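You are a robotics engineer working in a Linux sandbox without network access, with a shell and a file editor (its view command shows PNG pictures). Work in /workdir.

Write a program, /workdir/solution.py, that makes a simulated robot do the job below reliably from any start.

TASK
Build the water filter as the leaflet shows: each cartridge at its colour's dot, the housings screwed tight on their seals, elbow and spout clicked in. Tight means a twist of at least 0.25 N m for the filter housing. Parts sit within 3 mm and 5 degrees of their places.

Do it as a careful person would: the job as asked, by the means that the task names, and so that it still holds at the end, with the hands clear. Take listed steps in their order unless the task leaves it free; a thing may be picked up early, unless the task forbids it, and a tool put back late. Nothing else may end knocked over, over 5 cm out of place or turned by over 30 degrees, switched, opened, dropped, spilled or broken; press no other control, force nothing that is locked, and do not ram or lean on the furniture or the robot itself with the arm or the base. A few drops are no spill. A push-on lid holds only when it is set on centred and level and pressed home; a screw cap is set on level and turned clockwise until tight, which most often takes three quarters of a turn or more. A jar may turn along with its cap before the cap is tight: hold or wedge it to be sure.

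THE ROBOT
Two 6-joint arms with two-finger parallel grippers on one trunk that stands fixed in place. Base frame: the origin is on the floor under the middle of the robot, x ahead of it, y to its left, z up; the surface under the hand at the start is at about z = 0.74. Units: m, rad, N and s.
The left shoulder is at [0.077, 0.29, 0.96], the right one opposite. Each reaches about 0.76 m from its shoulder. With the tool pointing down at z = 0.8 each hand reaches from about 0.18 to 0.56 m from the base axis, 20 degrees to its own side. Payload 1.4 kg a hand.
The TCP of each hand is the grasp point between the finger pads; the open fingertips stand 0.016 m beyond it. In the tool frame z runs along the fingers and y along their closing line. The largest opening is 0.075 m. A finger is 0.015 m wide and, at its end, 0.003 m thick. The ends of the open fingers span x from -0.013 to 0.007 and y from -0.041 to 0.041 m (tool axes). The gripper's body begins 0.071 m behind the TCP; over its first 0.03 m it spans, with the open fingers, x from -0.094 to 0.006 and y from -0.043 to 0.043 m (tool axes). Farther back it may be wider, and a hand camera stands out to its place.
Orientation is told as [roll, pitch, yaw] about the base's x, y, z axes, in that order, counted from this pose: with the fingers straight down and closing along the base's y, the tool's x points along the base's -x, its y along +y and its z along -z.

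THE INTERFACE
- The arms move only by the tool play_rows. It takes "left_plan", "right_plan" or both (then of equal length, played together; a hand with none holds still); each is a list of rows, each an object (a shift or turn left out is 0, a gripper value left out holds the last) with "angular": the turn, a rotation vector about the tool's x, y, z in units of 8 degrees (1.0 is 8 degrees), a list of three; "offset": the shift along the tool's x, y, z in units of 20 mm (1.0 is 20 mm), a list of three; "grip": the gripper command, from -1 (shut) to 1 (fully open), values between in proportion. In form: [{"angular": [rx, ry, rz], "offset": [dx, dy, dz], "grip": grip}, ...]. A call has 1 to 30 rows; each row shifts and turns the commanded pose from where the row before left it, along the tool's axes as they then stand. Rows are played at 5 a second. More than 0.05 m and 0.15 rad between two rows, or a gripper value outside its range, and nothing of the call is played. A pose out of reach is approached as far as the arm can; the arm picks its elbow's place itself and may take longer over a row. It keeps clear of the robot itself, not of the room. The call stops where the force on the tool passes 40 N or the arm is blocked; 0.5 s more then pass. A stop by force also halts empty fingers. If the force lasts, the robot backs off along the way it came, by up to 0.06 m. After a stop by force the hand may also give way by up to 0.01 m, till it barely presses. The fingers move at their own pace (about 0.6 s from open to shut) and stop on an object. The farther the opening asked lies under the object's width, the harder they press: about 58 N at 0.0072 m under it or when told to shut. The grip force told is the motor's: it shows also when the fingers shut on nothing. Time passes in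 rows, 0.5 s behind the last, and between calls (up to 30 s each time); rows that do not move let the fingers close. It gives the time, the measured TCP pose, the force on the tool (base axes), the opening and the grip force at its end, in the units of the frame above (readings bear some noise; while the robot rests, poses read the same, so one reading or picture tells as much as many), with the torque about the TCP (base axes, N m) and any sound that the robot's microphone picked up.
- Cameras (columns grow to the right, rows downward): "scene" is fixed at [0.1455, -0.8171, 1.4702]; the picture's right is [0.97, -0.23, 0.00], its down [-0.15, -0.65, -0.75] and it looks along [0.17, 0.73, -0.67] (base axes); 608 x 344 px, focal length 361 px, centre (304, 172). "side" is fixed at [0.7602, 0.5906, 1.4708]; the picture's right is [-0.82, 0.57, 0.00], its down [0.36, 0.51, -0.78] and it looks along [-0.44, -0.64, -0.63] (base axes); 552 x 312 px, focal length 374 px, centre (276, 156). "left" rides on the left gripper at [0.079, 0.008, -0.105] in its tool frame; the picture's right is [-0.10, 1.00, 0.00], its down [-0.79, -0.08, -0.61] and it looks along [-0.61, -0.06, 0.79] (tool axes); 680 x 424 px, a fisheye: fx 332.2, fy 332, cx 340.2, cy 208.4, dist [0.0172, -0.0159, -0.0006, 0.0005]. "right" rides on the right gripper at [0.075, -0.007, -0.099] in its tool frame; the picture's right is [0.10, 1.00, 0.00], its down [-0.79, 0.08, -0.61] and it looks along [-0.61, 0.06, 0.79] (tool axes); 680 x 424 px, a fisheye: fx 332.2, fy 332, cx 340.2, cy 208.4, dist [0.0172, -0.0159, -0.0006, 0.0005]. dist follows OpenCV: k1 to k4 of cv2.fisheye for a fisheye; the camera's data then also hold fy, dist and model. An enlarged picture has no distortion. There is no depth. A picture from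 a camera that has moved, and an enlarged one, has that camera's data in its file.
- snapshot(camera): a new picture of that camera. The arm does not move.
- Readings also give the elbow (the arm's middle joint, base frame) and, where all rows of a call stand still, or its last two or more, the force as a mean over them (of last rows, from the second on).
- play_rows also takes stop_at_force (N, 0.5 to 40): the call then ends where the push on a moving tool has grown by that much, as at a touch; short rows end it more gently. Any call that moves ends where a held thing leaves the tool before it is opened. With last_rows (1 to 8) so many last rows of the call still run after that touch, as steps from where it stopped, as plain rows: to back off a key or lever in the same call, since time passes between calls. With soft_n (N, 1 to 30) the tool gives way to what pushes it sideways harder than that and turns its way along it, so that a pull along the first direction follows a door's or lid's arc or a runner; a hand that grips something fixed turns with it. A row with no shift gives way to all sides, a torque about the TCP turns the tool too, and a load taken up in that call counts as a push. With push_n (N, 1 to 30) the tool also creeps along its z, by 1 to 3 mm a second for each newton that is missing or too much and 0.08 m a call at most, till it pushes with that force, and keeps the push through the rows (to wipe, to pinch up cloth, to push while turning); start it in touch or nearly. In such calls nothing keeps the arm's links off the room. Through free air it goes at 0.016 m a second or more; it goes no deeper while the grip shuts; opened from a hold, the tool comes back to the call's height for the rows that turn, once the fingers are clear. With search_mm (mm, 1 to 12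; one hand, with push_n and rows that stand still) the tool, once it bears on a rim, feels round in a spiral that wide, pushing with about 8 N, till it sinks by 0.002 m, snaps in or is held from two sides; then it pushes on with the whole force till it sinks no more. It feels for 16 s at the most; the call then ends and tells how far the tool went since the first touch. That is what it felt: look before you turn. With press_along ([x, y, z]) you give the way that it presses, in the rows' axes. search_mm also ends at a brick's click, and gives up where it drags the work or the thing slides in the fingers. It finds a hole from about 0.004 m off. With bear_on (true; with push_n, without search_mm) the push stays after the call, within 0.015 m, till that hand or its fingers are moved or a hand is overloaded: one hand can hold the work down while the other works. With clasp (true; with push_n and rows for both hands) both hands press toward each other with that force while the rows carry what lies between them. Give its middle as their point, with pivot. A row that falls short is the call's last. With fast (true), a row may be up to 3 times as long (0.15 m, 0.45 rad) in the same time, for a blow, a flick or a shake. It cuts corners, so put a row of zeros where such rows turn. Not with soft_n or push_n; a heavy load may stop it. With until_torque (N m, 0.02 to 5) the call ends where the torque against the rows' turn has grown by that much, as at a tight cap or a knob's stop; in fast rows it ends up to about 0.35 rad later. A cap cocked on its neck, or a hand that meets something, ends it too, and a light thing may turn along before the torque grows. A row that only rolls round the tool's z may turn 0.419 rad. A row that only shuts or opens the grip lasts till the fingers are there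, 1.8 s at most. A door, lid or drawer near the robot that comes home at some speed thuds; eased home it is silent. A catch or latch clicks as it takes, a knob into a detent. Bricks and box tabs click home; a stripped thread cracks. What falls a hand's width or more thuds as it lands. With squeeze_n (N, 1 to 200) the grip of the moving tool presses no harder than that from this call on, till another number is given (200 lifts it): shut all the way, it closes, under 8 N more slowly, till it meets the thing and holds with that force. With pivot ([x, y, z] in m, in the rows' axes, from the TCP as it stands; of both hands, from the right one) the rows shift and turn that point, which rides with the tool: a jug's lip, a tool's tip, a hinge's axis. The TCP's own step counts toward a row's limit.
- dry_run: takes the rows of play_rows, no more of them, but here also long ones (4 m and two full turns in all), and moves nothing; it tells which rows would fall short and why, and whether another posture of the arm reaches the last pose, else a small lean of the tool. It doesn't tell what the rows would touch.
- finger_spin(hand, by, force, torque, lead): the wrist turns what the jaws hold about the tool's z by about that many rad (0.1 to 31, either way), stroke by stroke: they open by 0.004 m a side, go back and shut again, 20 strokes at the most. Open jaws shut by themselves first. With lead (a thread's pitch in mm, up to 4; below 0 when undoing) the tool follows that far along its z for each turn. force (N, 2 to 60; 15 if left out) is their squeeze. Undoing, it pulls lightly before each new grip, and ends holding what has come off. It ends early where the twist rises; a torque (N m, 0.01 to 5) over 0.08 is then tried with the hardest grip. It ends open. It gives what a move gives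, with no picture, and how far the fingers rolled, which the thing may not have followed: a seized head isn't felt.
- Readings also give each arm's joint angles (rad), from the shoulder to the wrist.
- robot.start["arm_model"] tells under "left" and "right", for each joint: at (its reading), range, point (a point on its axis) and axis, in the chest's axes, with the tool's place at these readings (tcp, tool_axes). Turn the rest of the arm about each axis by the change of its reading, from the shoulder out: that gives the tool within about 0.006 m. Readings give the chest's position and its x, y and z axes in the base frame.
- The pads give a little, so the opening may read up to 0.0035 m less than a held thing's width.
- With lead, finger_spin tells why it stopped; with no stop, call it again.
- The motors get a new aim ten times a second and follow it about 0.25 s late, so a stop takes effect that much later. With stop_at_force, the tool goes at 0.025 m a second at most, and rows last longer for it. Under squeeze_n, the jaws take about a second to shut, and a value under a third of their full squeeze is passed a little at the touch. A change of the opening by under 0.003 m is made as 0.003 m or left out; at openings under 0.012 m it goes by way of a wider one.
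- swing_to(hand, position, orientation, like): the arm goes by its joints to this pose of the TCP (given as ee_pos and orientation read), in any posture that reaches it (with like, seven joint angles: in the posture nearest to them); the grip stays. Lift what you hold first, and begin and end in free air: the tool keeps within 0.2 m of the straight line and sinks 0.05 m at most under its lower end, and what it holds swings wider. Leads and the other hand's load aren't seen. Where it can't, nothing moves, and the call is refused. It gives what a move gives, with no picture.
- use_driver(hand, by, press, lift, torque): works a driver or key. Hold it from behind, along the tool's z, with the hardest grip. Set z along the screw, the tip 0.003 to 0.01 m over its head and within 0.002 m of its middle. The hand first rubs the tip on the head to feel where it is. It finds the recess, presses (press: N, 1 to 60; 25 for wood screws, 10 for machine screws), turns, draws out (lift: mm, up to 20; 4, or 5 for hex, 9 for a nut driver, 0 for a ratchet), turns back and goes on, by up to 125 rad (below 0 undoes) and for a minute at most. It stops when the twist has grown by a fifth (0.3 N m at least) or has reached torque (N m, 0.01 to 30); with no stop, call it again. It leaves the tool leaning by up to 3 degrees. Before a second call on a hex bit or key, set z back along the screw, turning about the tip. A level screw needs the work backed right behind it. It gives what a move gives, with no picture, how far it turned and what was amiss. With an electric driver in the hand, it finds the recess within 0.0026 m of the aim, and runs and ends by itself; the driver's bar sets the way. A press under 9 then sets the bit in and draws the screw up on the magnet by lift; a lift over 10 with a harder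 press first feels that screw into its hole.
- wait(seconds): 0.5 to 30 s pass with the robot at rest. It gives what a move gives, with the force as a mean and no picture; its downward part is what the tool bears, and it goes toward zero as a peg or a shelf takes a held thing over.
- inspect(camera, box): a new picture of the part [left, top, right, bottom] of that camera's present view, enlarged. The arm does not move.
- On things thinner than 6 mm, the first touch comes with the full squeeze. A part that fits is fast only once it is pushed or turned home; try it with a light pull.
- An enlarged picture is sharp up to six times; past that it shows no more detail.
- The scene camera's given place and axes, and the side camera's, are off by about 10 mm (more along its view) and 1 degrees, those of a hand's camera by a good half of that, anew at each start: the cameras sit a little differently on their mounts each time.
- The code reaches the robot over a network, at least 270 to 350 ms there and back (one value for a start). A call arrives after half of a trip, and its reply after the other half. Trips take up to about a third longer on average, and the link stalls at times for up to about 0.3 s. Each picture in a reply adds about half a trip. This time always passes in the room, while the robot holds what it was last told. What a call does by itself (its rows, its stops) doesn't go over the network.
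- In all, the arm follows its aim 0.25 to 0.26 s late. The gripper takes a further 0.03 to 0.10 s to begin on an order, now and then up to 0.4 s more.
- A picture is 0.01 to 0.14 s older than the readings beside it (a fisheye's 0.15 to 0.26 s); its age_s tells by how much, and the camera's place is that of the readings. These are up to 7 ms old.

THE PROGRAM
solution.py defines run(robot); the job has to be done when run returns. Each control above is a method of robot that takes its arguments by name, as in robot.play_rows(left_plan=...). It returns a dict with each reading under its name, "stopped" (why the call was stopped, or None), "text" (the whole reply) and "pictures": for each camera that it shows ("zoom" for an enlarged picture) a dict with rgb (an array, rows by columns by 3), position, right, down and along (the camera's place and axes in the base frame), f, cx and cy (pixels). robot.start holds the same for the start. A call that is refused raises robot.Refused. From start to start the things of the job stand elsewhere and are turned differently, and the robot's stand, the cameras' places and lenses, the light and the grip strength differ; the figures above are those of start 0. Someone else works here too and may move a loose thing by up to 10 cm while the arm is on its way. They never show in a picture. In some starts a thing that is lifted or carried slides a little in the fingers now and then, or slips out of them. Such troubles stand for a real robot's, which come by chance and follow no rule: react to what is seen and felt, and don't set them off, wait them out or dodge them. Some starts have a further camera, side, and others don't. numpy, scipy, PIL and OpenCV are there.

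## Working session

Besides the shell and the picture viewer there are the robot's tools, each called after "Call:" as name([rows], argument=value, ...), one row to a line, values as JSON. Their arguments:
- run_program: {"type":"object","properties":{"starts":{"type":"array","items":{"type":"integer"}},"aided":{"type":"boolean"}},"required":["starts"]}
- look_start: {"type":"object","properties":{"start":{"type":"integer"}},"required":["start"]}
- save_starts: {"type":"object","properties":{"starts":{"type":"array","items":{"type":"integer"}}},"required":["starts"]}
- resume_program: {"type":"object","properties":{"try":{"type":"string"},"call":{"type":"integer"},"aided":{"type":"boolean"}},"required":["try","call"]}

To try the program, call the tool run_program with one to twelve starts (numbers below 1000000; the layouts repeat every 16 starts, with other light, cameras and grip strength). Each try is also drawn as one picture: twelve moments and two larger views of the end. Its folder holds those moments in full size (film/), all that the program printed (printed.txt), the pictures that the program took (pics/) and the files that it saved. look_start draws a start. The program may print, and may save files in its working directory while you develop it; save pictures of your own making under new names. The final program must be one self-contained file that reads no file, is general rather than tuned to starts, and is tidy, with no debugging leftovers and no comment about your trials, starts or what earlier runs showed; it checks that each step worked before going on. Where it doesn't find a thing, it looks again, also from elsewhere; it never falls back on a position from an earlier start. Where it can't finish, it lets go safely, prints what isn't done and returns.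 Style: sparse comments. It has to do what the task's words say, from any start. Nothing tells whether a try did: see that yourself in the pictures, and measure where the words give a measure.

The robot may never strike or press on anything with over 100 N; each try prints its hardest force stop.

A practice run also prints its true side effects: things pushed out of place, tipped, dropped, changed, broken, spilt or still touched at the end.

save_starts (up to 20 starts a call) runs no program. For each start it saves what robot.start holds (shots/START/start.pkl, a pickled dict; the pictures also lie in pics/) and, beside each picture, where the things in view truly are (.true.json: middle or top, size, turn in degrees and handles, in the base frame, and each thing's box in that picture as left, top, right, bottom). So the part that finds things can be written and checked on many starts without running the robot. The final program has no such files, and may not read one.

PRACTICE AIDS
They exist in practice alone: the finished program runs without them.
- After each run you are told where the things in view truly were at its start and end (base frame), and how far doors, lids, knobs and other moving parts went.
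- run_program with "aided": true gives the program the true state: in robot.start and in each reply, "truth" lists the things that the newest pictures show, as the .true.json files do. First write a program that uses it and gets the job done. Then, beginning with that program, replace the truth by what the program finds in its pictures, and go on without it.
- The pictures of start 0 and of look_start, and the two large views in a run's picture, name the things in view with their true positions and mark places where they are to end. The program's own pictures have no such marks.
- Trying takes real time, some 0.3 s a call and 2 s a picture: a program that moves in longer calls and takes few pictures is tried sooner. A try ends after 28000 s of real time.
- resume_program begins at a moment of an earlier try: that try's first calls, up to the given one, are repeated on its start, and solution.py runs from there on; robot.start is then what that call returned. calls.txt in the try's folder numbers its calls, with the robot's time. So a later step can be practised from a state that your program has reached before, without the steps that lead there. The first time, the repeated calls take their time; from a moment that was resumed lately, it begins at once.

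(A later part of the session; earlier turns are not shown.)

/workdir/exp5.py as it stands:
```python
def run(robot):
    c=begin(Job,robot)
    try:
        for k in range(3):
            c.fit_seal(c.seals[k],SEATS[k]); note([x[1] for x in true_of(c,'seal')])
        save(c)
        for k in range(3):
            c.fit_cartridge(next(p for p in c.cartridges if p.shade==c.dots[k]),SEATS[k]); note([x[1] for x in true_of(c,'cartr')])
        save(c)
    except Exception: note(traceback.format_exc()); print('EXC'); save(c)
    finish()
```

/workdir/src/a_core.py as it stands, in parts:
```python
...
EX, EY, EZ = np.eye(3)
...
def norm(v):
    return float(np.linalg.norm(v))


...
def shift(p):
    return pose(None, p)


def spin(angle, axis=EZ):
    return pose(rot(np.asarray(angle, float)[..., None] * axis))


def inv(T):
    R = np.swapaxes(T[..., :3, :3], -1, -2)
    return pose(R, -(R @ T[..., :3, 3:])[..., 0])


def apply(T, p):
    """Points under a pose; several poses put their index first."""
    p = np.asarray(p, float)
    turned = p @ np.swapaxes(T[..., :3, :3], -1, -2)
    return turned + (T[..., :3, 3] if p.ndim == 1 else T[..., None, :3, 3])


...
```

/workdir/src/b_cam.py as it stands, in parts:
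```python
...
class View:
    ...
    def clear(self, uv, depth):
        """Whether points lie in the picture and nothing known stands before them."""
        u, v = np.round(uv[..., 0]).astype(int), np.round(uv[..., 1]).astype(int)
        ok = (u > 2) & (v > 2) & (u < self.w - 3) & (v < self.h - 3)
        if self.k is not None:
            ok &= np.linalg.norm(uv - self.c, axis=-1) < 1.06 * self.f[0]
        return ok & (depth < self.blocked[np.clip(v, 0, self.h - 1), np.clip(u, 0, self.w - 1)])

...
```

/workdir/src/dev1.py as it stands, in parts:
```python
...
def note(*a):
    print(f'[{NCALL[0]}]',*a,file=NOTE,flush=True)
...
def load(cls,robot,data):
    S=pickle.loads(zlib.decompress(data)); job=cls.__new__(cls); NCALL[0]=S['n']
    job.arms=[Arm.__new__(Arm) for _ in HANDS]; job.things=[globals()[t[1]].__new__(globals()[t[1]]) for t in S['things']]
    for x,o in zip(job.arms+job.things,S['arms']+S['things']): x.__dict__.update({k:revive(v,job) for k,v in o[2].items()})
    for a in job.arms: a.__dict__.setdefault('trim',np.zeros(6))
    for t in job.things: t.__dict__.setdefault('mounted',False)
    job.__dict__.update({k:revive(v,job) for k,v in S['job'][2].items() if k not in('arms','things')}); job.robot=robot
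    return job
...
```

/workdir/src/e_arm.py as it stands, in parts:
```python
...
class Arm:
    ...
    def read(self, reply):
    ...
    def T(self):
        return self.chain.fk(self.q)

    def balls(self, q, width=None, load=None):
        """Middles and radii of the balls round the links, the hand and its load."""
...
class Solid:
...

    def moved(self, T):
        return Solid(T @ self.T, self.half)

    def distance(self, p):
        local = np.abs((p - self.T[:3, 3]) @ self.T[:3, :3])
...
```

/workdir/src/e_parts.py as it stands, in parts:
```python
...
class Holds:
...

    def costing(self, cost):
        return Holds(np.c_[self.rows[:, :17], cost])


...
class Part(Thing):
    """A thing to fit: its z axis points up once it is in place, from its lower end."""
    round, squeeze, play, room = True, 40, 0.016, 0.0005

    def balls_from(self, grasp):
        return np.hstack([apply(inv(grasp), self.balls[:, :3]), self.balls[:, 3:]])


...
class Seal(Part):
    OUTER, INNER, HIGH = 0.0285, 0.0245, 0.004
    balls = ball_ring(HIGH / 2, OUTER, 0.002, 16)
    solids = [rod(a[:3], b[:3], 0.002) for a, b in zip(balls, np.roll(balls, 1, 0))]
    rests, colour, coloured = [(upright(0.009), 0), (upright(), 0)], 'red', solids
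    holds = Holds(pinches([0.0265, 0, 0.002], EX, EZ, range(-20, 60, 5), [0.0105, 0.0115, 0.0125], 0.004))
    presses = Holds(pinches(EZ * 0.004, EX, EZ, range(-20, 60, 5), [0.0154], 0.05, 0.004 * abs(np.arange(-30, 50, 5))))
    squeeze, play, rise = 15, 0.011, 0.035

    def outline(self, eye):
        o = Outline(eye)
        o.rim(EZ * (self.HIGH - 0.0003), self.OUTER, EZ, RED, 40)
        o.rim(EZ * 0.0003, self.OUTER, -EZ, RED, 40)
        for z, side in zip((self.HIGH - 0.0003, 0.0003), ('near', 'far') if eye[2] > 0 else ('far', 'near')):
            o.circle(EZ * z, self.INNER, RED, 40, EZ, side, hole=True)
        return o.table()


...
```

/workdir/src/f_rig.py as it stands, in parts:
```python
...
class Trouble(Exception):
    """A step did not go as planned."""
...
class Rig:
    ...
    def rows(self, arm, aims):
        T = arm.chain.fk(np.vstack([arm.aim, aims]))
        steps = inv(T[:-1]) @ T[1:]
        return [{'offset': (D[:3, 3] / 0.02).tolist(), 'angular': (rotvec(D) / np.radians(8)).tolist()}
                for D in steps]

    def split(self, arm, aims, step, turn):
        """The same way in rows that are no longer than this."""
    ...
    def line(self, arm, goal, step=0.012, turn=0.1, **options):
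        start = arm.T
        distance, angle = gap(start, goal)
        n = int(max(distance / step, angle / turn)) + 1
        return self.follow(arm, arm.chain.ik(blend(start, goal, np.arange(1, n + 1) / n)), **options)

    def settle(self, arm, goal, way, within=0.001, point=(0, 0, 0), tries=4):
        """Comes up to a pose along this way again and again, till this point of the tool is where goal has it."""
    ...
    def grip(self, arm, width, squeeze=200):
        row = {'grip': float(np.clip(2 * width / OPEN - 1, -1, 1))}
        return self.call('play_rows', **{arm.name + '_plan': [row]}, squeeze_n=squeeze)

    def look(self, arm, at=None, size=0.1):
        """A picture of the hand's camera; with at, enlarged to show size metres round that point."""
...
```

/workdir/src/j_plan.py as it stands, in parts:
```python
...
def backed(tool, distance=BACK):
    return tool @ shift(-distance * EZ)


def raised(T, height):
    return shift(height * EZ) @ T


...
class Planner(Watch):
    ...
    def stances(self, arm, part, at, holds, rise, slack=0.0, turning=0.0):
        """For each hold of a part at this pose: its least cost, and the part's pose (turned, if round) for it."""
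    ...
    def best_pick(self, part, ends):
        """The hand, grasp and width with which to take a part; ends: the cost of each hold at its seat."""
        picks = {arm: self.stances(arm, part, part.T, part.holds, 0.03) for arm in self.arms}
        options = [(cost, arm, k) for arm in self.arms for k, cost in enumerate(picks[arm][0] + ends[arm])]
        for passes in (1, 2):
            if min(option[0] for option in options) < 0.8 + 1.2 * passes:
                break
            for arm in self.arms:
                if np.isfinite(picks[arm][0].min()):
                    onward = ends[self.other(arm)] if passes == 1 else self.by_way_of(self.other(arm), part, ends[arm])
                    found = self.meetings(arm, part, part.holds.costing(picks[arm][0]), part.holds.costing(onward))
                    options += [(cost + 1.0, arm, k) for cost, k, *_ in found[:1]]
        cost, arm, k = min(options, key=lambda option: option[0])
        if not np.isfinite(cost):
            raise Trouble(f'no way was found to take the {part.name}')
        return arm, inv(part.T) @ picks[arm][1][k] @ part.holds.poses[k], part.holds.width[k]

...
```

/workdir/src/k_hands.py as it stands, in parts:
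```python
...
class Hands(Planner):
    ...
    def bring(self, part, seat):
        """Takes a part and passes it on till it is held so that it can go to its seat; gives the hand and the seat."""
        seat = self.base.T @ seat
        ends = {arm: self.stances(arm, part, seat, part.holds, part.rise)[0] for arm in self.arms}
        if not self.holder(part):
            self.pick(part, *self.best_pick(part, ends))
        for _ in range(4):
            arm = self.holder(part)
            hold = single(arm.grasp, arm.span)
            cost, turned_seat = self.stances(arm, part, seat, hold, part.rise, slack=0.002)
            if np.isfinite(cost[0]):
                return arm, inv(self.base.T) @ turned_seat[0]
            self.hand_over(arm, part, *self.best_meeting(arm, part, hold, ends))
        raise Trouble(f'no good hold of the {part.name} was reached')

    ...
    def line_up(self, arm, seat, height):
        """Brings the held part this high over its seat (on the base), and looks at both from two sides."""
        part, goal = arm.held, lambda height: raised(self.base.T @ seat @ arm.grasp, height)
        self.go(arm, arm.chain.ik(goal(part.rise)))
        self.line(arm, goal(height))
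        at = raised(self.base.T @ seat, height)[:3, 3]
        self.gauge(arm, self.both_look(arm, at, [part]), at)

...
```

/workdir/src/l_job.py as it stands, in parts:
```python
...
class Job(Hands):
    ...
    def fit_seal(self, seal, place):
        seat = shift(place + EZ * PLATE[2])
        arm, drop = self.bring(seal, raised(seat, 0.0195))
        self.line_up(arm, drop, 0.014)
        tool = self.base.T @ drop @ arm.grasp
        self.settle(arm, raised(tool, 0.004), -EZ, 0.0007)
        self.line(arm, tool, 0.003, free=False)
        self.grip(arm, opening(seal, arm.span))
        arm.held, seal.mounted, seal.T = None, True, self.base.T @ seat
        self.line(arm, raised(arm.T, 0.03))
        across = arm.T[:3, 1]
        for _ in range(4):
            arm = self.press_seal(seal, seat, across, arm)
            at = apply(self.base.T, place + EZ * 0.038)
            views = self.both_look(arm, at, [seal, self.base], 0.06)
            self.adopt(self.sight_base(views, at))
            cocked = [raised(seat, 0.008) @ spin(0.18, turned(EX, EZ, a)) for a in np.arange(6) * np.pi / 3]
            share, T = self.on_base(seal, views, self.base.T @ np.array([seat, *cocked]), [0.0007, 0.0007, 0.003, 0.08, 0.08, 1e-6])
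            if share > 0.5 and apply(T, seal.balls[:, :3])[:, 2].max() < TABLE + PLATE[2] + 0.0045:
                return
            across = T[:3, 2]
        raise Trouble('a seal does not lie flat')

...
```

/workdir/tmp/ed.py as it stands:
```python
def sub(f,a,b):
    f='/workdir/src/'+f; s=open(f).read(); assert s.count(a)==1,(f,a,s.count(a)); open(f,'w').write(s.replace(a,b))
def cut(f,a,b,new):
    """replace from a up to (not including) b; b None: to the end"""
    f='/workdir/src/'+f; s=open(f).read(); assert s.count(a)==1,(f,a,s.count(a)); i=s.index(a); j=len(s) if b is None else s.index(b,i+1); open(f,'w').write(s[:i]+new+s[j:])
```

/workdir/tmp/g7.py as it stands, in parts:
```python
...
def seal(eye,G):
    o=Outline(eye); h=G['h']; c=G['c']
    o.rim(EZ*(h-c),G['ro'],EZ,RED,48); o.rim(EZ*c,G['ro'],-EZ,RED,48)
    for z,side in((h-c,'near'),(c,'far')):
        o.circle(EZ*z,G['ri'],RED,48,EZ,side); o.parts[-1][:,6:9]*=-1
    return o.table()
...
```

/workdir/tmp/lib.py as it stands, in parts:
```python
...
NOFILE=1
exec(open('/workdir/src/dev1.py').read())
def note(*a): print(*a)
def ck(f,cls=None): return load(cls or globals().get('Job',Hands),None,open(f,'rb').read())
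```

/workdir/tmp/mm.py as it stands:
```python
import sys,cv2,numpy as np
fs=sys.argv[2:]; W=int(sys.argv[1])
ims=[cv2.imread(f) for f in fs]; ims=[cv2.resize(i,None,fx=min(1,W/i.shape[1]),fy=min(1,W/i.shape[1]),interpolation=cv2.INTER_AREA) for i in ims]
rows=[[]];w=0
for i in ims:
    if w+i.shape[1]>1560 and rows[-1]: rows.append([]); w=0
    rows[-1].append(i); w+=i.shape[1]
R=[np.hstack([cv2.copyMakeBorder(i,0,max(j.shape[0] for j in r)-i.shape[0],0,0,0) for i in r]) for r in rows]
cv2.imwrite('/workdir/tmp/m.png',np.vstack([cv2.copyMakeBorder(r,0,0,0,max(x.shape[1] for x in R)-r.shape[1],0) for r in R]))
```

```bash
cd /workdir; cut -c1-170 runs/024_start20/note.txt | head -70; python tmp/mm.py 760 runs/024_start20/f*gauge.jpg runs/024_start20/f*onbase.jpg
```

```text
[43] pick seal left 0.89 [-1.3101  0.8355  0.    ]
[48] seize [-0.406  -0.5079 -0.2339  2.6438 -0.4721  0.8306] 0.0042 0.004
[50] gauge 0.65 52 [ -0.5979  -0.0001  -0.9663   4.3122 -21.7198  -0.8838] []
[55] base 0.78 281 [-0.0551 -0.4021  0.5265  0.1917 -0.5762 -0.3695  1.028   1.4518  0.0925  0.0664  0.5465  0.9745 -2.9827 -3.7813 -0.1654]
[55] gauge 0.77 399 [ 0.3182 -1.0758 -0.8903  4.3449 10.9447  0.9971] [-0.3557 -0.5745  0.6332  0.0269 -0.2768 -0.4215  1.0956  1.7928  0.3565]
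[65] base 0.7 178 [ 0.1901  0.1803 -0.2234 -0.118   0.1191 -0.3272  0.4174  2.0559  0.0141]
[68] sink 0.0 [-0.6651 -0.0512 13.1503] [-2.5  0.5  1.9]
[69] sink 0.0 [-0.3904 -0.6353  8.9515] [0.5 0.8 1.6]
[70] sink 0.0 [-1.4373 -0.8862  1.3474] [ 3.7 -0.1  1.6]
[71] sink 0.0 [-0.9797 -0.1427  0.3595] [ 2.2 -0.5  3.2]
[72] sink 2.5 [-1.58   -0.1062 -0.5059] [-3.   0.1  4.4]
[73] sink 5.0 [-1.4009 -0.1685 -1.1578] [-1.1  0.1  7.1]
[73] left -0.0011577902768490356 0.0501
[77] base 0.67 272 [ 0.9032 -0.3827 -1.739   1.6904 -0.9721  0.2342 -0.7609 -3.4089 -1.7975 -1.4584  1.5554 -2.0272 -3.9479  1.3367  3.1087]
[77] on base seal [0.09, 0.52, 0.18, 0.1, 0.07, 0.08, 0.37] 89 [-93.1416   6.2946  39.3267 322.3899 -90.5325  -8.17  ]
[81] base 0.72 179 [ 0.2607  0.5985  0.5523 -0.3863  0.1591 -0.0843  1.5391  1.4275 -0.7599]
[86] sink 0.0 [-1.2955 -0.3586 12.7633] [-8.   2.6  1.5]
[87] sink 0.0 [-0.4655 -0.5304  9.23  ] [ 4.9 -1.1  1.5]
[88] sink 0.0 [-0.5768  0.1382  5.6336] [-0.3  0.3  2.3]
[89] sink 0.0 [-0.9449 -0.1342  0.5301] [ 2.2 -0.1  1. ]
[90] sink 0.0 [-0.803  -0.9202  0.0108] [3.6 0.  1.4]
[91] sink 2.5 [-0.8673  0.0376 -0.5833] [ 6.9 -1.7  3.9]
[92] sink 5.0 [-0.9905  0.0789 -1.1887] [ 4.2 -0.8  8.1]
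[92] left -0.0011887452327509207 0.0501
[96] base 0.67 277 [-0.9016 -0.4203  1.0433  0.7123  0.1396 -0.3454 -1.1734 -1.2298 -0.0284 -0.4314 -0.711  -2.4914 -3.1984  1.9769 -0.3152]
[96] on base seal [0.13, 0.57, 0.22, 0.07, 0.08, 0.06, 0.43] 89 [ -92.6713    6.1251   40.0651  350.1002 -101.5021   -9.1599]
[100] base 0.72 175 [ 0.1676  0.4084 -0.3556 -0.2637  0.1015  0.329   1.2689  1.2241 -0.0491]
[102] sink 0.0 [ 2.2581 -0.7764 14.6161] [-1.4  0.6  0.2]
[103] sink 0.0 [-0.2974 -0.779  10.6878] [-6.3  2.7  1.3]
[104] sink 0.0 [ 0.1172 -1.0473 10.7089] [-2.8 -0.1  0.7]
[105] sink 2.5 [ 0.1605 -1.2664 10.8726] [-2.6  1.6  1.6]
[106] sink 5.0 [ 0.2205 -1.4326 11.0888] [-1.9  0.8  1.1]
[106] left 0.011088766288739005 0.0504
[110] base 0.7 246 [-0.4492  0.622   1.1067  0.0398 -1.3074 -0.6072  0.1288 -0.812  -4.5733 -0.4316  1.0115 -2.2626 -3.7765  3.9969  3.4841]
[110] on base seal [0.09, 0.56, 0.12, 0.13, 0.11, 0.07, 0.43] 91 [ -93.0695    6.4575   39.4628  329.2032 -105.672    -9.5362]
[115] base 0.71 177 [ 0.8815 -0.159  -1.9598  0.0891  0.5663  0.6837 -0.3095  1.5997  1.3081]
[120] sink 0.0 [-0.8979  0.3138 15.9672] [-1.6  1.2  1.7]
[121] sink 0.0 [-0.68   -0.1768 12.6115] [0.  0.3 1.2]
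[122] sink 0.0 [-0.8156 -0.1189  8.8572] [ 0.4 -0.2  1. ]
[123] sink 0.0 [-0.0778 -0.0603  5.0203] [0.9 0.  1.7]
[124] sink 0.0 [-0.4341 -0.2464  0.9744] [0.2 0.  0.8]
[125] sink 0.0 [-0.7606 -0.199   0.0531] [0.3 0.1 2.1]
[126] sink 2.5 [-1.3603 -0.1003 -0.9679] [-7.4  2.   4.9]
[127] sink 2.5 [-0.4211 -0.3822 -0.8366] [ 5.7 -0.1  6. ]
[128] sink 5.0 [-0.4593 -0.1859 -1.1393] [ 7.9 -0.5  7.9]
[128] left -0.0011393341716177119 0.0501
[133] base 0.73 266 [ 0.6359 -1.0458 -1.163   0.9327 -0.6765  0.2362 -1.5262 -2.7764 -1.367  -0.2719  1.0971 -2.62   -1.2351  2.5428  2.7584]
[133] on base seal [0.1, 0.5, 0.36, 0.08, 0.09, 0.11, 0.57] 82 [ -92.0024    6.4795   39.3301  327.2336 -170.9296   17.8618]
[133] Traceback (most recent call last):
  File "solution.py", line 2232, in run
    c.fit_seal(c.seals[k],SEATS[k]); note([x[1] for x in true_of(c,'seal')])
    ~~~~~~~~~~^^^^^^^^^^^^^^^^^^^^^
  File "solution.py", line 2114, in fit_seal
    raise Trouble('a seal does not lie flat')
<run_path>.Trouble: a seal does not lie flat

[133] CHECKPOINT
```

View /workdir/tmp/m.png

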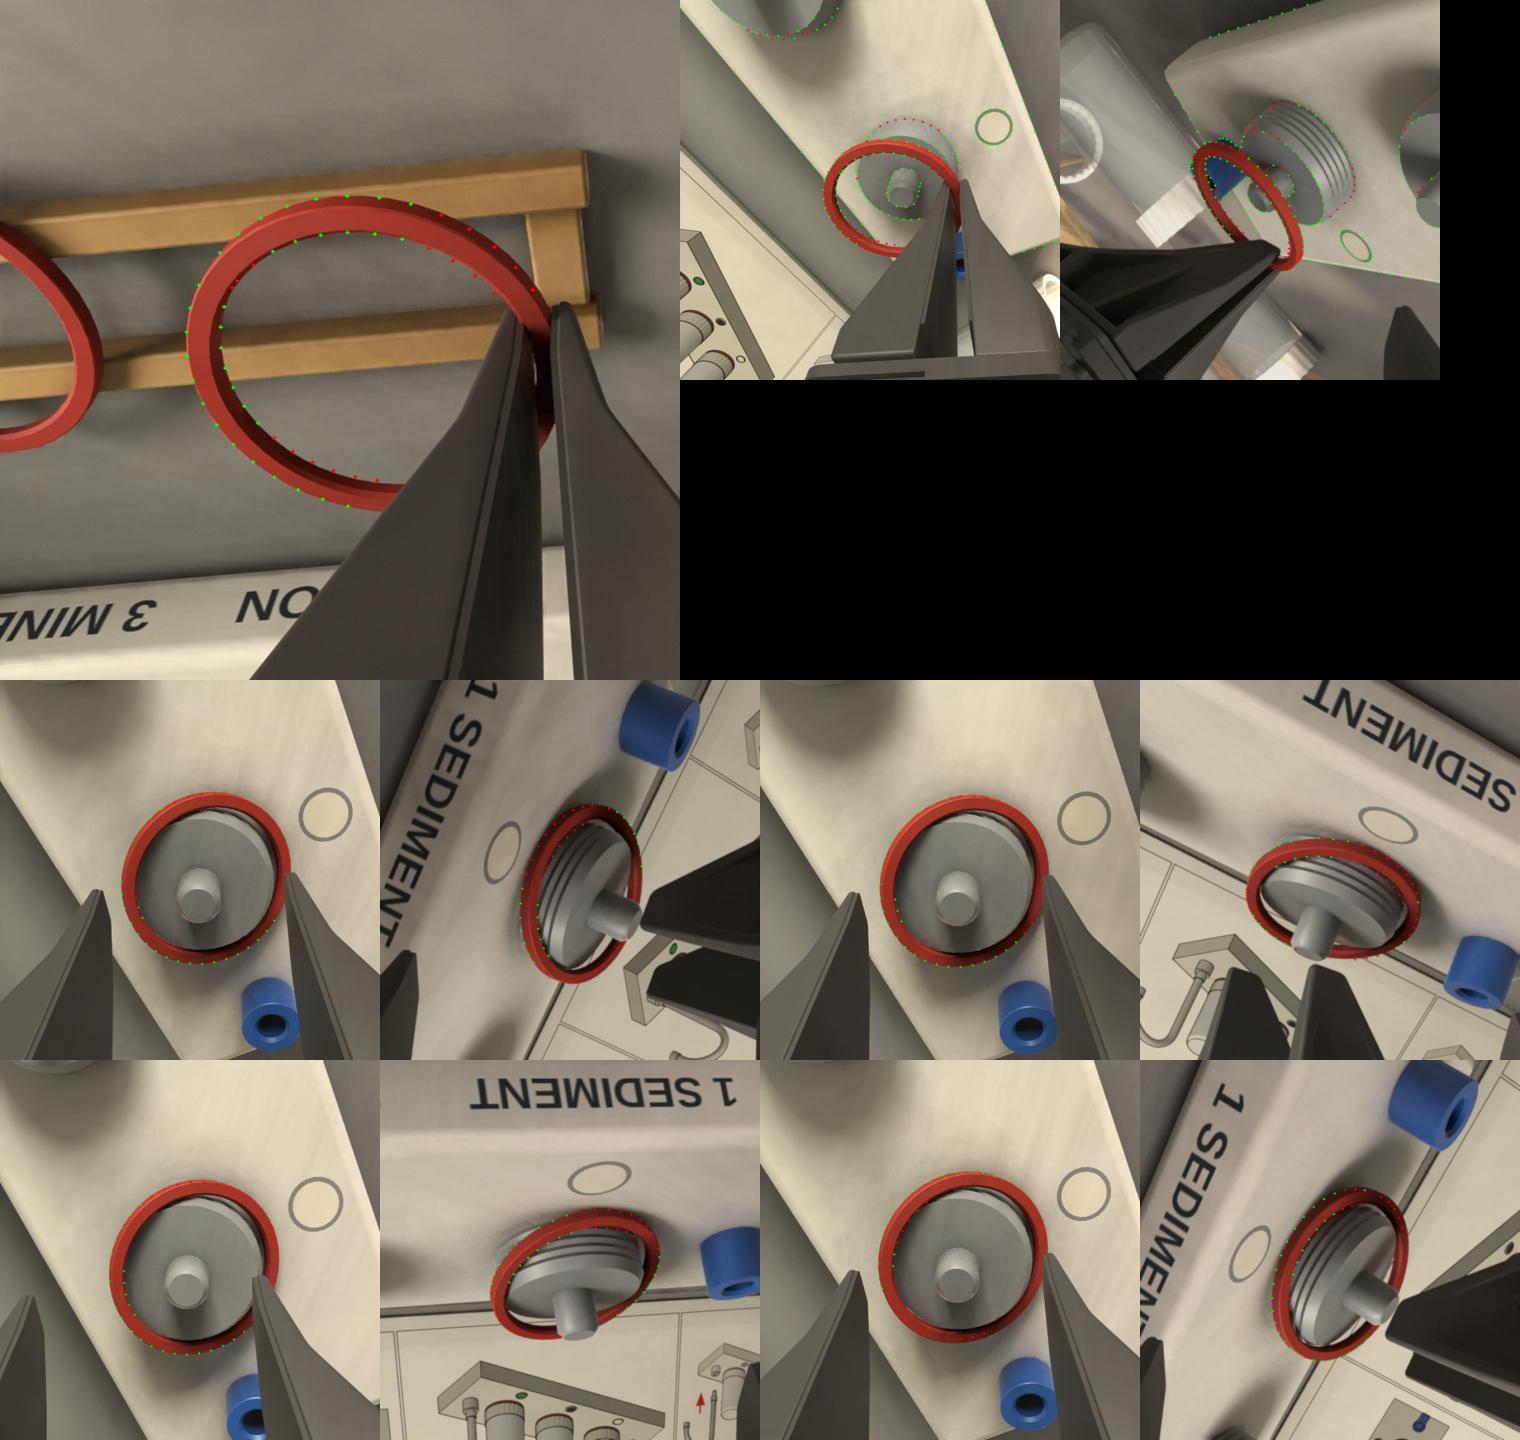

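```bash
cd /workdir && python - <<'E'
exec(open('/workdir/tmp/ed.py').read())
sub('e_parts.py',"    round, squeeze, play, room = True, 40, 0.016, 0.0005\n","    round, squeeze, play, room, lean = True, 40, 0.016, 0.0005, np.eye(4)\n")
sub('e_parts.py',"    squeeze, play, rise = 15, 0.011, 0.035\n","""    squeeze, play, rise = 15, 0.011, 0.035
    HELD = np.array([0.0265, 0, 0.002])
    lean = shift(HELD) @ spin(-0.33, EY) @ shift(-HELD)
""")
sub('e_parts.py','''    def costing(self, cost):''','''    def moved(self, T):
        return Holds(np.c_[(T @ self.poses).reshape(-1, 16), self.rows[:, 16:]])

    def costing(self, cost):''')
sub('k_hands.py',"self.stances(arm, part, seat, part.holds, part.rise)[0]","self.stances(arm, part, seat, part.holds.moved(part.lean), part.rise)[0]")
sub('k_hands.py',"self.stances(arm, part, seat, hold, part.rise, slack=0.002)","self.stances(arm, part, seat, hold.moved(part.lean), part.rise, slack=0.002)")
sub('j_plan.py',"        return arm, inv(part.T) @ picks[arm][1][k] @ part.holds.poses[k], part.holds.width[k]","        part.T = picks[arm][1][k]\n        return arm, part.holds.poses[k], part.holds.width[k]")
cut('l_job.py',"        arm, drop = self.bring","        across = ",'''        arm, over = self.bring(seal, raised(seat, 0.021))
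        self.line_up(arm, over @ seal.lean, 0.022)
        at = apply(self.base.T, place + EZ * 0.042)

        def tool(out, height):
            """The held side this far from the boss's axis, and this high."""
            return self.base.T @ over @ shift([out, 0, height - over[2, 3]] - seal.HELD) @ seal.lean @ arm.grasp

        self.line(arm, tool(0.021, 0.066))
        self.settle(arm, tool(0.021, 0.06), -EZ, 0.001)
        for step in ((0.021, 0.052), (0.029, 0.049), (0.029, 0.041)):
            self.line(arm, tool(*step), 0.003, free=False)
            note('lasso', (apply(inv(self.base.T @ over) @ arm.T @ inv(arm.grasp), seal.HELD) + EZ * over[2, 3]) * 1e3)
            shot(self, at)
        self.grip(arm, arm.width + 0.004)
        shot(self, at)
        arm.held, seal.mounted, seal.T = None, True, self.base.T @ seat
        self.line(arm, backed(arm.T, 0.03), 0.005)
        shot(self, at, True)
''')
open('src/dev1.py','a').write('''SHOTS=[]
def shot(c,at,flush=False,size=.045):
    ims=[c.look(a,at,size).rgb[:,:,::-1] for a in c.arms]; SHOTS.append(cv2.resize(np.vstack(ims),(300,600),interpolation=cv2.INTER_AREA))
    if flush: cv2.imwrite(f's{NCALL[0]:03d}.jpg',np.hstack(SHOTS)); SHOTS.clear()
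''')
sub('l_job.py',"        for _ in range(4):\n            arm = self.press_seal","        for _ in range(1):\n            arm = self.press_seal")
sub('l_job.py',"        raise Trouble('a seal does not lie flat')","        note('a seal does not lie flat')")
E
sh mk.sh -c runs/022_start20/ck0040.pkl src/dev1.py exp5.py
```

```text
(no output)
```

Call:
resume_program(try="runs/022_start20", call=40, aided=true)

```text
start 20: the program ran to its end; ended at 190 s after 60 calls; force stops 0; side effects: none; picture: runs/025_start20/film.png
truly, at the start (base frame, m): water filter base middle [0.491, 0.054, 0.77], turned -89.0 degrees; red seal middle [0.36, 0.074, 0.751], turned -90.0 degrees; white filter cartridge middle [0.456, -0.34, 0.789], turned 118.0 degrees; red seal middle [0.36, -0.016, 0.751], turned -90.0 degrees; black filter cartridge middle [0.372, -0.185, 0.789], turned -150.0 degrees; red seal middle [0.36, -0.106, 0.751], turned -90.0 degrees; green filter cartridge middle [0.357, -0.326, 0.789], turned 12.0 degrees; filter housing middle [0.356, 0.335, 0.769], turned 27.0 degrees; filter housing middle [0.505, 0.492, 0.769], turned 94.0 degrees; filter housing middle [0.508, 0.314, 0.769], turned 20.0 degrees; swan-neck spout middle [0.558, -0.195, 0.747], turned -94.0 degrees; blue inlet elbow middle [0.569, -0.308, 0.748], turned -119.0 degrees; wooden rest middle [0.36, -0.016, 0.744], turned -90.0 degrees; leaflet middle [0.718, 0.142, 0.873], turned -91.0 degrees
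truly, at the end (base frame, m): water filter base middle [0.492, 0.055, 0.77], turned -89.0 degrees; red seal middle [0.498, 0.147, 0.778], turned -179.0 degrees; white filter cartridge middle [0.456, -0.34, 0.789], turned 118.0 degrees; red seal middle [0.36, -0.015, 0.751], turned -90.0 degrees; black filter cartridge middle [0.372, -0.185, 0.789], turned -150.0 degrees; red seal middle [0.36, -0.105, 0.751], turned -90.0 degrees; green filter cartridge middle [0.357, -0.326, 0.789], turned 12.0 degrees; filter housing middle [0.356, 0.335, 0.769], turned 27.0 degrees; filter housing middle [0.505, 0.492, 0.769], turned 94.0 degrees; filter housing middle [0.508, 0.314, 0.769], turned 20.0 degrees; swan-neck spout middle [0.558, -0.195, 0.747], turned -94.0 degrees; blue inlet elbow middle [0.569, -0.308, 0.748], turned -119.0 degrees; leaflet middle [0.718, 0.142, 0.873], turned -91.0 degrees; wooden rest middle [0.36, -0.015, 0.744], turned -90.0 degrees
EXC
```

```bash
cd /workdir; cut -c1-170 runs/025_start20/note.txt | head -70; python tmp/mm.py 1560 runs/025_start20/s*.jpg
```

```text
[43] pick seal left 0.88 [-1.5716  0.9251  0.    ]
[49] seize [-0.6326 -0.0426  0.4956 -0.3581  0.8304 -0.5244] 0.0039 0.004
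[51] gauge 0.68 53 [ -0.2441   0.0933  -0.6585   3.0507 -17.9488  -0.3695] []
[56] base 0.83 306 [-0.094  -0.3565 -0.7869  0.3445 -0.4299 -0.278  -0.524   1.2907 -1.801  -0.1151  0.3747 -1.3923 -6.3934 -2.959   2.5461]
[56] gauge 0.72 429 [-0.6695  0.5025  0.6543 -2.723  45.2246 -1.1152] [-0.2464 -0.2982 -1.2056  0.4169 -0.2858 -0.284  -0.5544  0.8938 -2.2261]
[62] lasso [19.4626  0.4307 51.6818]
[65] lasso [24.7486  0.4129 50.8038]
[68] lasso [24.9367  0.3659 49.7594]
[81] base 0.76 178 [-0.0856 -0.0184 -1.2207  0.0129 -0.0546 -0.1818  1.183   1.5965  0.798 ]
[84] sink 0.0 [ 0.8103 -0.3689 15.6014] [0.3 0.8 2.1]
[85] sink 0.0 [ 1.3896 -0.1663 14.15  ] [-2.   0.2  2.7]
[86] sink 0.0 [ 1.3244 -0.1906 13.8104] [ 0.5 -0.1  3.5]
[87] sink 2.5 [0.4291 0.1825 7.3972] [-4.2  1.5  4.3]
[88] sink 0.0 [ 0.7446 -0.0606  7.6623] [-0.8  1.   4.5]
[89] sink 2.5 [0.9012 0.3591 6.7907] [3.3 0.1 6. ]
[90] sink 5.0 [0.6739 0.7402 5.8434] [-4.5  2.2  7.7]
[90] left 0.005843424011495957 0.0507
[94] base 0.75 280 [ 0.3593  0.3373 -3.8384  1.3021 -1.3352 -0.0359 -0.879  -0.7547 -3.8607 -1.3086  1.3416 -3.6349 -1.3237  3.5807  3.9223]
[94] on base seal [0.61, 0.49, 0.55, 0.53, 0.35, 0.33, 0.5] 69 [-91.8435   8.2035  35.6964  34.1466 188.9179  -0.    ]
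[94] a seal does not lie flat
[95] [[-91.9, 7.6, 38.0], [67.7, -133.2, 11.0], [157.7, -134.8, 11.0]]
[100] pick seal left 0.0 [0. 0. 0.]
[100] Traceback (most recent call last):
  File "solution.py", line 2253, in run
    c.fit_seal(c.seals[k],SEATS[k]); note([x[1] for x in true_of(c,'seal')])
    ~~~~~~~~~~^^^^^^^^^^^^^^^^^^^^^
  File "solution.py", line 2101, in fit_seal
    arm, over = self.bring(seal, raised(seat, 0.021))
                ~~~~~~~~~~^^^^^^^^^^^^^^^^^^^^^^^^^^^
  File "solution.py", line 1975, in bring
    self.pick(part, *self.best_pick(part, ends))
    ~~~~~~~~~^^^^^^^^^^^^^^^^^^^^^^^^^^^^^^^^^^^
  File "solution.py", line 1992, in pick
    raise Lost(part)
<run_path>.Lost: <<run_path>.Seal object at 0x7f741c8f3250>

[100] CHECKPOINT
```

View /workdir/tmp/m.png

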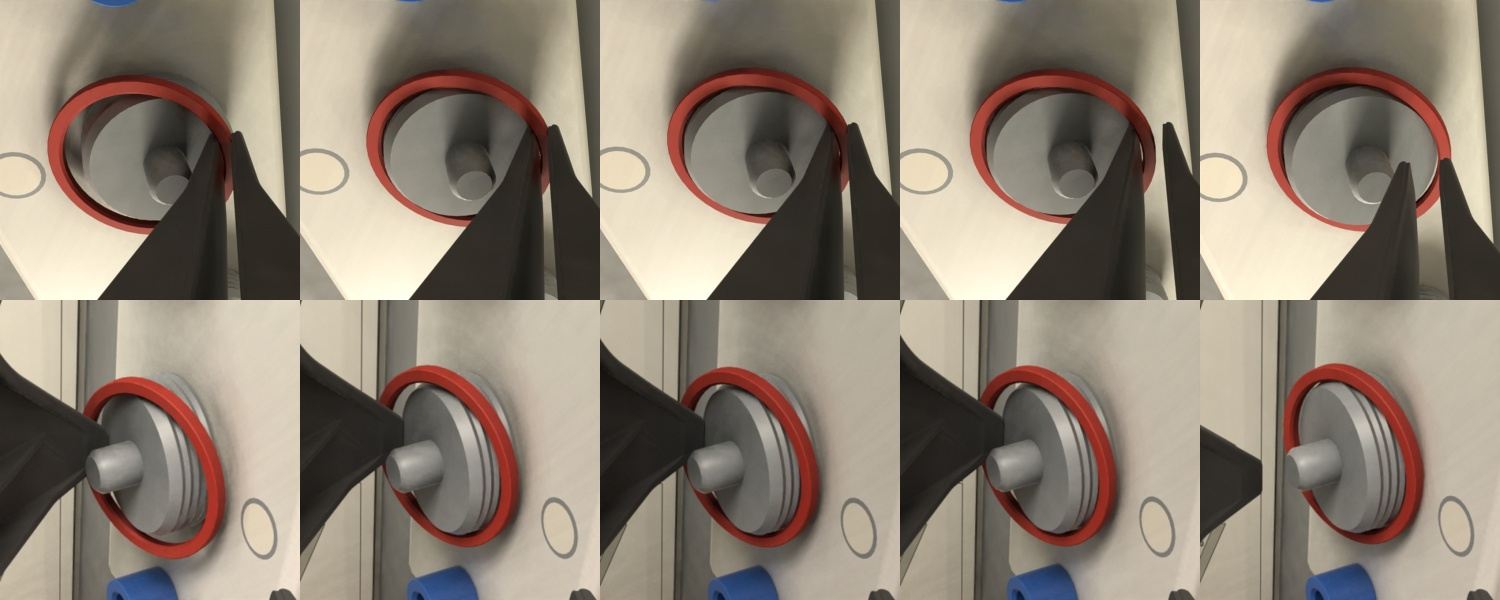

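```bash
cd /workdir && ls runs/025_start20/pics | tail -4; python tmp/mm.py 1360 runs/025_start20/f094_onbase.jpg $(ls runs/025_start20/pics/*.png | tail -1) runs/025_start20/f056_gauge.jpg
```

```text
120_scene.json
120_scene.png
125_zoom.json
125_zoom.png
```

View /workdir/tmp/m.png

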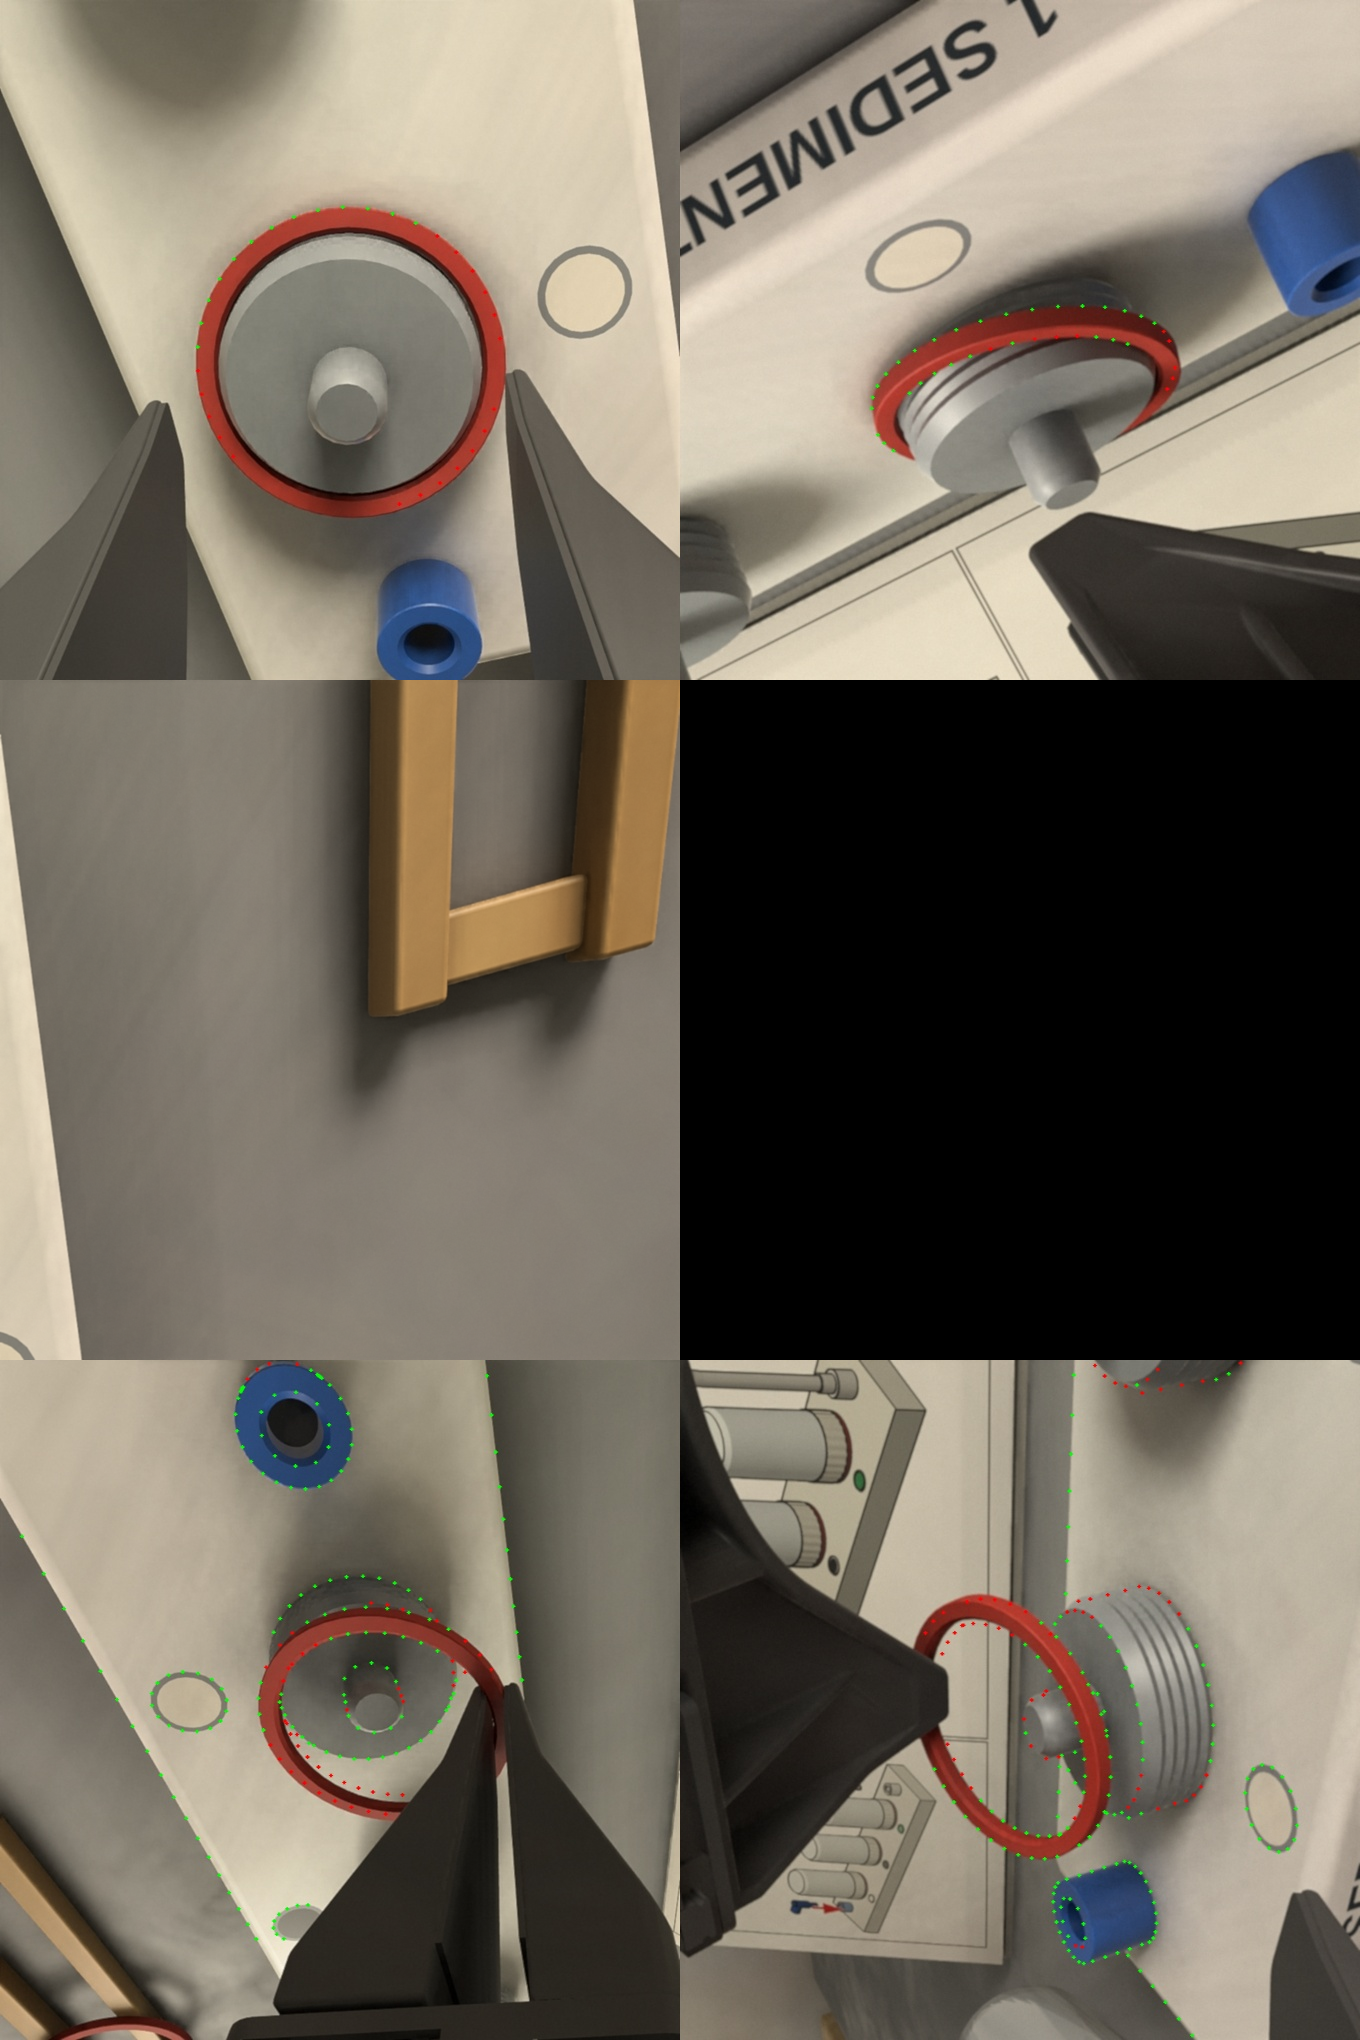

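```bash
cd /workdir && cat > tmp/a1.py <<'E'
exec(open('/workdir/tmp/lib.py').read())
c=ck('runs/025_start20/ck0100.pkl')
for s in c.seals: print(s.T[:3,3],s.mounted)
print(c.left.T, c.right.T[:3,3]); 
for l in pickle.load(open('runs/025_start20/log.pkl','rb'))[-8:]: print(l['n'],l['name'],l['k'],l['r'].get('left_ee_pos'),round(l['wall']%1000,1),round(l['cpu'],1))
E
python tmp/a1.py
```

```text
[0.4904 0.1455 0.77  ] True
[ 0.3524 -0.0175  0.749 ] False
[ 0.3521 -0.1077  0.749 ] False
[[-0.1502 -0.9883 -0.0276  0.4898]
 [-0.973   0.1527 -0.1728  0.1436]
 [ 0.175   0.0009 -0.9846  0.8308]
 [ 0.      0.      0.      1.    ]] [0.3751 0.1415 0.8942]
93 play_rows {'right_plan': 22} [0.4934, 0.1375, 0.8294] 338.9 3.1
94 inspect {'camera': 'right', 'box': [264, 50, 406, 192]} None 340.2 3.2
95 snapshot {'camera': 'scene'} None 341.9 3.9
96 play_rows {'left_plan': 1, 'squeeze_n': 200} [0.4936, 0.1373, 0.8297] 342.7 4.3
97 play_rows {'right_plan': 30} [0.4937, 0.1373, 0.8298] 343.4 4.3
98 play_rows {'right_plan': 1} [0.4935, 0.1373, 0.8299] 343.7 4.3
99 play_rows {'left_plan': 13} [0.4935, 0.1374, 0.83] 344.2 4.3
100 inspect {'camera': 'left', 'box': [418, 0, 546, 129]} None 345.4 4.4
```

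```bash
cd /workdir && cat > tmp/a1.py <<'E'
exec(open('/workdir/tmp/lib.py').read())
for l in pickle.load(open('runs/025_start20/log.pkl','rb'))[-4:-1]: print(l['n'],l.get('arm'),l.get('aim'),l.get('reading'),l['r']['text'][:420])
E
python tmp/a1.py; tail -5 runs/025_start20/calls.txt | cut -c1-600
```

```text
97 None None None time_s: 187.7
left_ee_pos: [0.4937, 0.1373, 0.8298]
left_orientation: [-0.045, 0.133, 1.316]
left_force: [0.7, 0.4, -0.9]
left_moment: [0.0, -0.09, 0.02]
left_gripper_width: 0.0147
left_grasp_force: 0.1
left_joint angles: [0.216, 0.808, 0.0, 1.323, 0.969, 1.436, 1.538]
left_elbow: [0.266, 0.255, 1.1421]
right_ee_pos: [0.3779, 0.1516, 0.9078]
right_orientation: [0.564, -0.625, -0.717]
right_force: [0.1, 0.4, -3.0]
rig
98 right [-0.5357 -0.1675  1.643   1.3406  1.5524 -0.1826] [1.075  0.6861 1.3369 0.5761 2.2134 1.4214] time_s: 188.7
left_ee_pos: [0.4935, 0.1373, 0.8299]
left_orientation: [-0.045, 0.133, 1.316]
left_force: [-0.5, 0.5, -1.7]
left_mean force: [-1.07, 0.33, -1.68]
left_moment: [0.04, -0.08, 0.01]
left_gripper_width: 0.0147
left_grasp_force: 0.1
left_joint angles: [0.216, 0.808, 0.0, 1.323, 0.969, 1.436, 1.538]
left_elbow: [0.266, 0.255, 1.1421]
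right_ee_pos: [0.3781, 0.1518, 0.9081]
right_orientation: [0.564, -0.625, -
99 left [0.7423 0.8316 1.3809 0.906  1.6169 0.6371] [0.216  0.8083 1.3233 0.9693 1.4361 1.538 ] time_s: 189.8
left_ee_pos: [0.4935, 0.1374, 0.83]
left_orientation: [-0.045, 0.133, 1.316]
left_force: [0.3, 0.1, -1.6]
left_moment: [-0.03, -0.13, -0.02]
left_gripper_width: 0.0147
left_grasp_force: 0.1
left_joint angles: [0.216, 0.808, 0.0, 1.323, 0.969, 1.436, 1.538]
left_elbow: [0.266, 0.255, 1.1421]
left hand out of reach, approached as far as the arm can: row 1 (row 1: the arm would meet the other arm; short by
96 186.4 s play_rows
97 187.7 s play_rows
98 188.7 s play_rows
99 189.8 s play_rows
100 190.1 s inspect
```

```bash
cd /workdir && cat > tmp/a1.py <<'E'
exec(open('/workdir/tmp/lib.py').read())
for l in pickle.load(open('runs/025_start20/log.pkl','rb'))[-4:-1]: print(l['n'],list(l['r'].keys())[18:],[x for x in l['r']['text'].split('\n') if not x.startswith(('left_','right_','time','chest'))])
for f in glob.glob('runs/0[12]*/log.pkl'):
    L=pickle.load(open(f,'rb'))
    if isinstance(L,list):
        for l in L:
            if 'out of reach' in l['r'].get('text',''): print(f,l['n'],[x[:200] for x in l['r']['text'].split('\n') if 'reach' in x])
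c=ck('runs/025_start20/ck0100.pkl')
a,ra=c.left.balls(c.left.q); b,rb=c.right.balls(c.right.q); D=np.linalg.norm(a[:,None]-b,axis=-1)-ra[:,None]-rb; i,j=np.unravel_index(D.argmin(),D.shape); print(D.min(),i,j,len(a),a[i],b[j])
E
python tmp/a1.py
```

```text
97 ['right_elbow', 'right hand out of reach, approached as far as the arm can', "right joints allow a turn about the tool's z of", 'chest position', 'chest axes', 'truth'] ['right hand out of reach, approached as far as the arm can: row 2 (row 2: the arm would meet the other arm; short by 0.012 m and 0.0 rad)', "right joints allow a turn about the tool's z of: [0.524, 0.0]"]
98 ['right_grasp_force', 'right_joint angles', 'right_elbow', "right joints allow a turn about the tool's z of", 'chest position', 'chest axes', 'truth'] ["right joints allow a turn about the tool's z of: [0.524, 0.0]"]
99 ['right_joint angles', 'right_elbow', "left joints allow a turn about the tool's z of", 'chest position', 'chest axes', 'truth'] ['left hand out of reach, approached as far as the arm can: row 1 (row 1: the arm would meet the other arm; short by 0.019 m and 0.122 rad)', "left joints allow a turn about the tool's z of: [0.0, -0.349]"]
runs/024_start20/log.pkl 103 ['left hand out of reach, approached as far as the arm can: row 2 (row 2: the arm would meet the other arm; short by 0.003 m and 0.017 rad)']
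runs/024_start20/log.pkl 105 ['left hand out of reach, approached as far as the arm can: row 2 (row 2: the arm would meet the other arm; short by 0.007 m and 0.017 rad)']
runs/024_start20/log.pkl 106 ['left hand out of reach, approached as far as the arm can: row 2 (row 2: the arm would meet the other arm; short by 0.007 m and 0.017 rad)']
runs/025_start20/log.pkl 97 ['right hand out of reach, approached as far as the arm can: row 2 (row 2: the arm would meet the other arm; short by 0.012 m and 0.0 rad)']
runs/025_start20/log.pkl 99 ['left hand out of reach, approached as far as the arm can: row 1 (row 1: the arm would meet the other arm; short by 0.019 m and 0.122 rad)']
0.02904808876247352 59 18 73 [0.452  0.1733 0.912 ] [0.4    0.168  0.9133]
```

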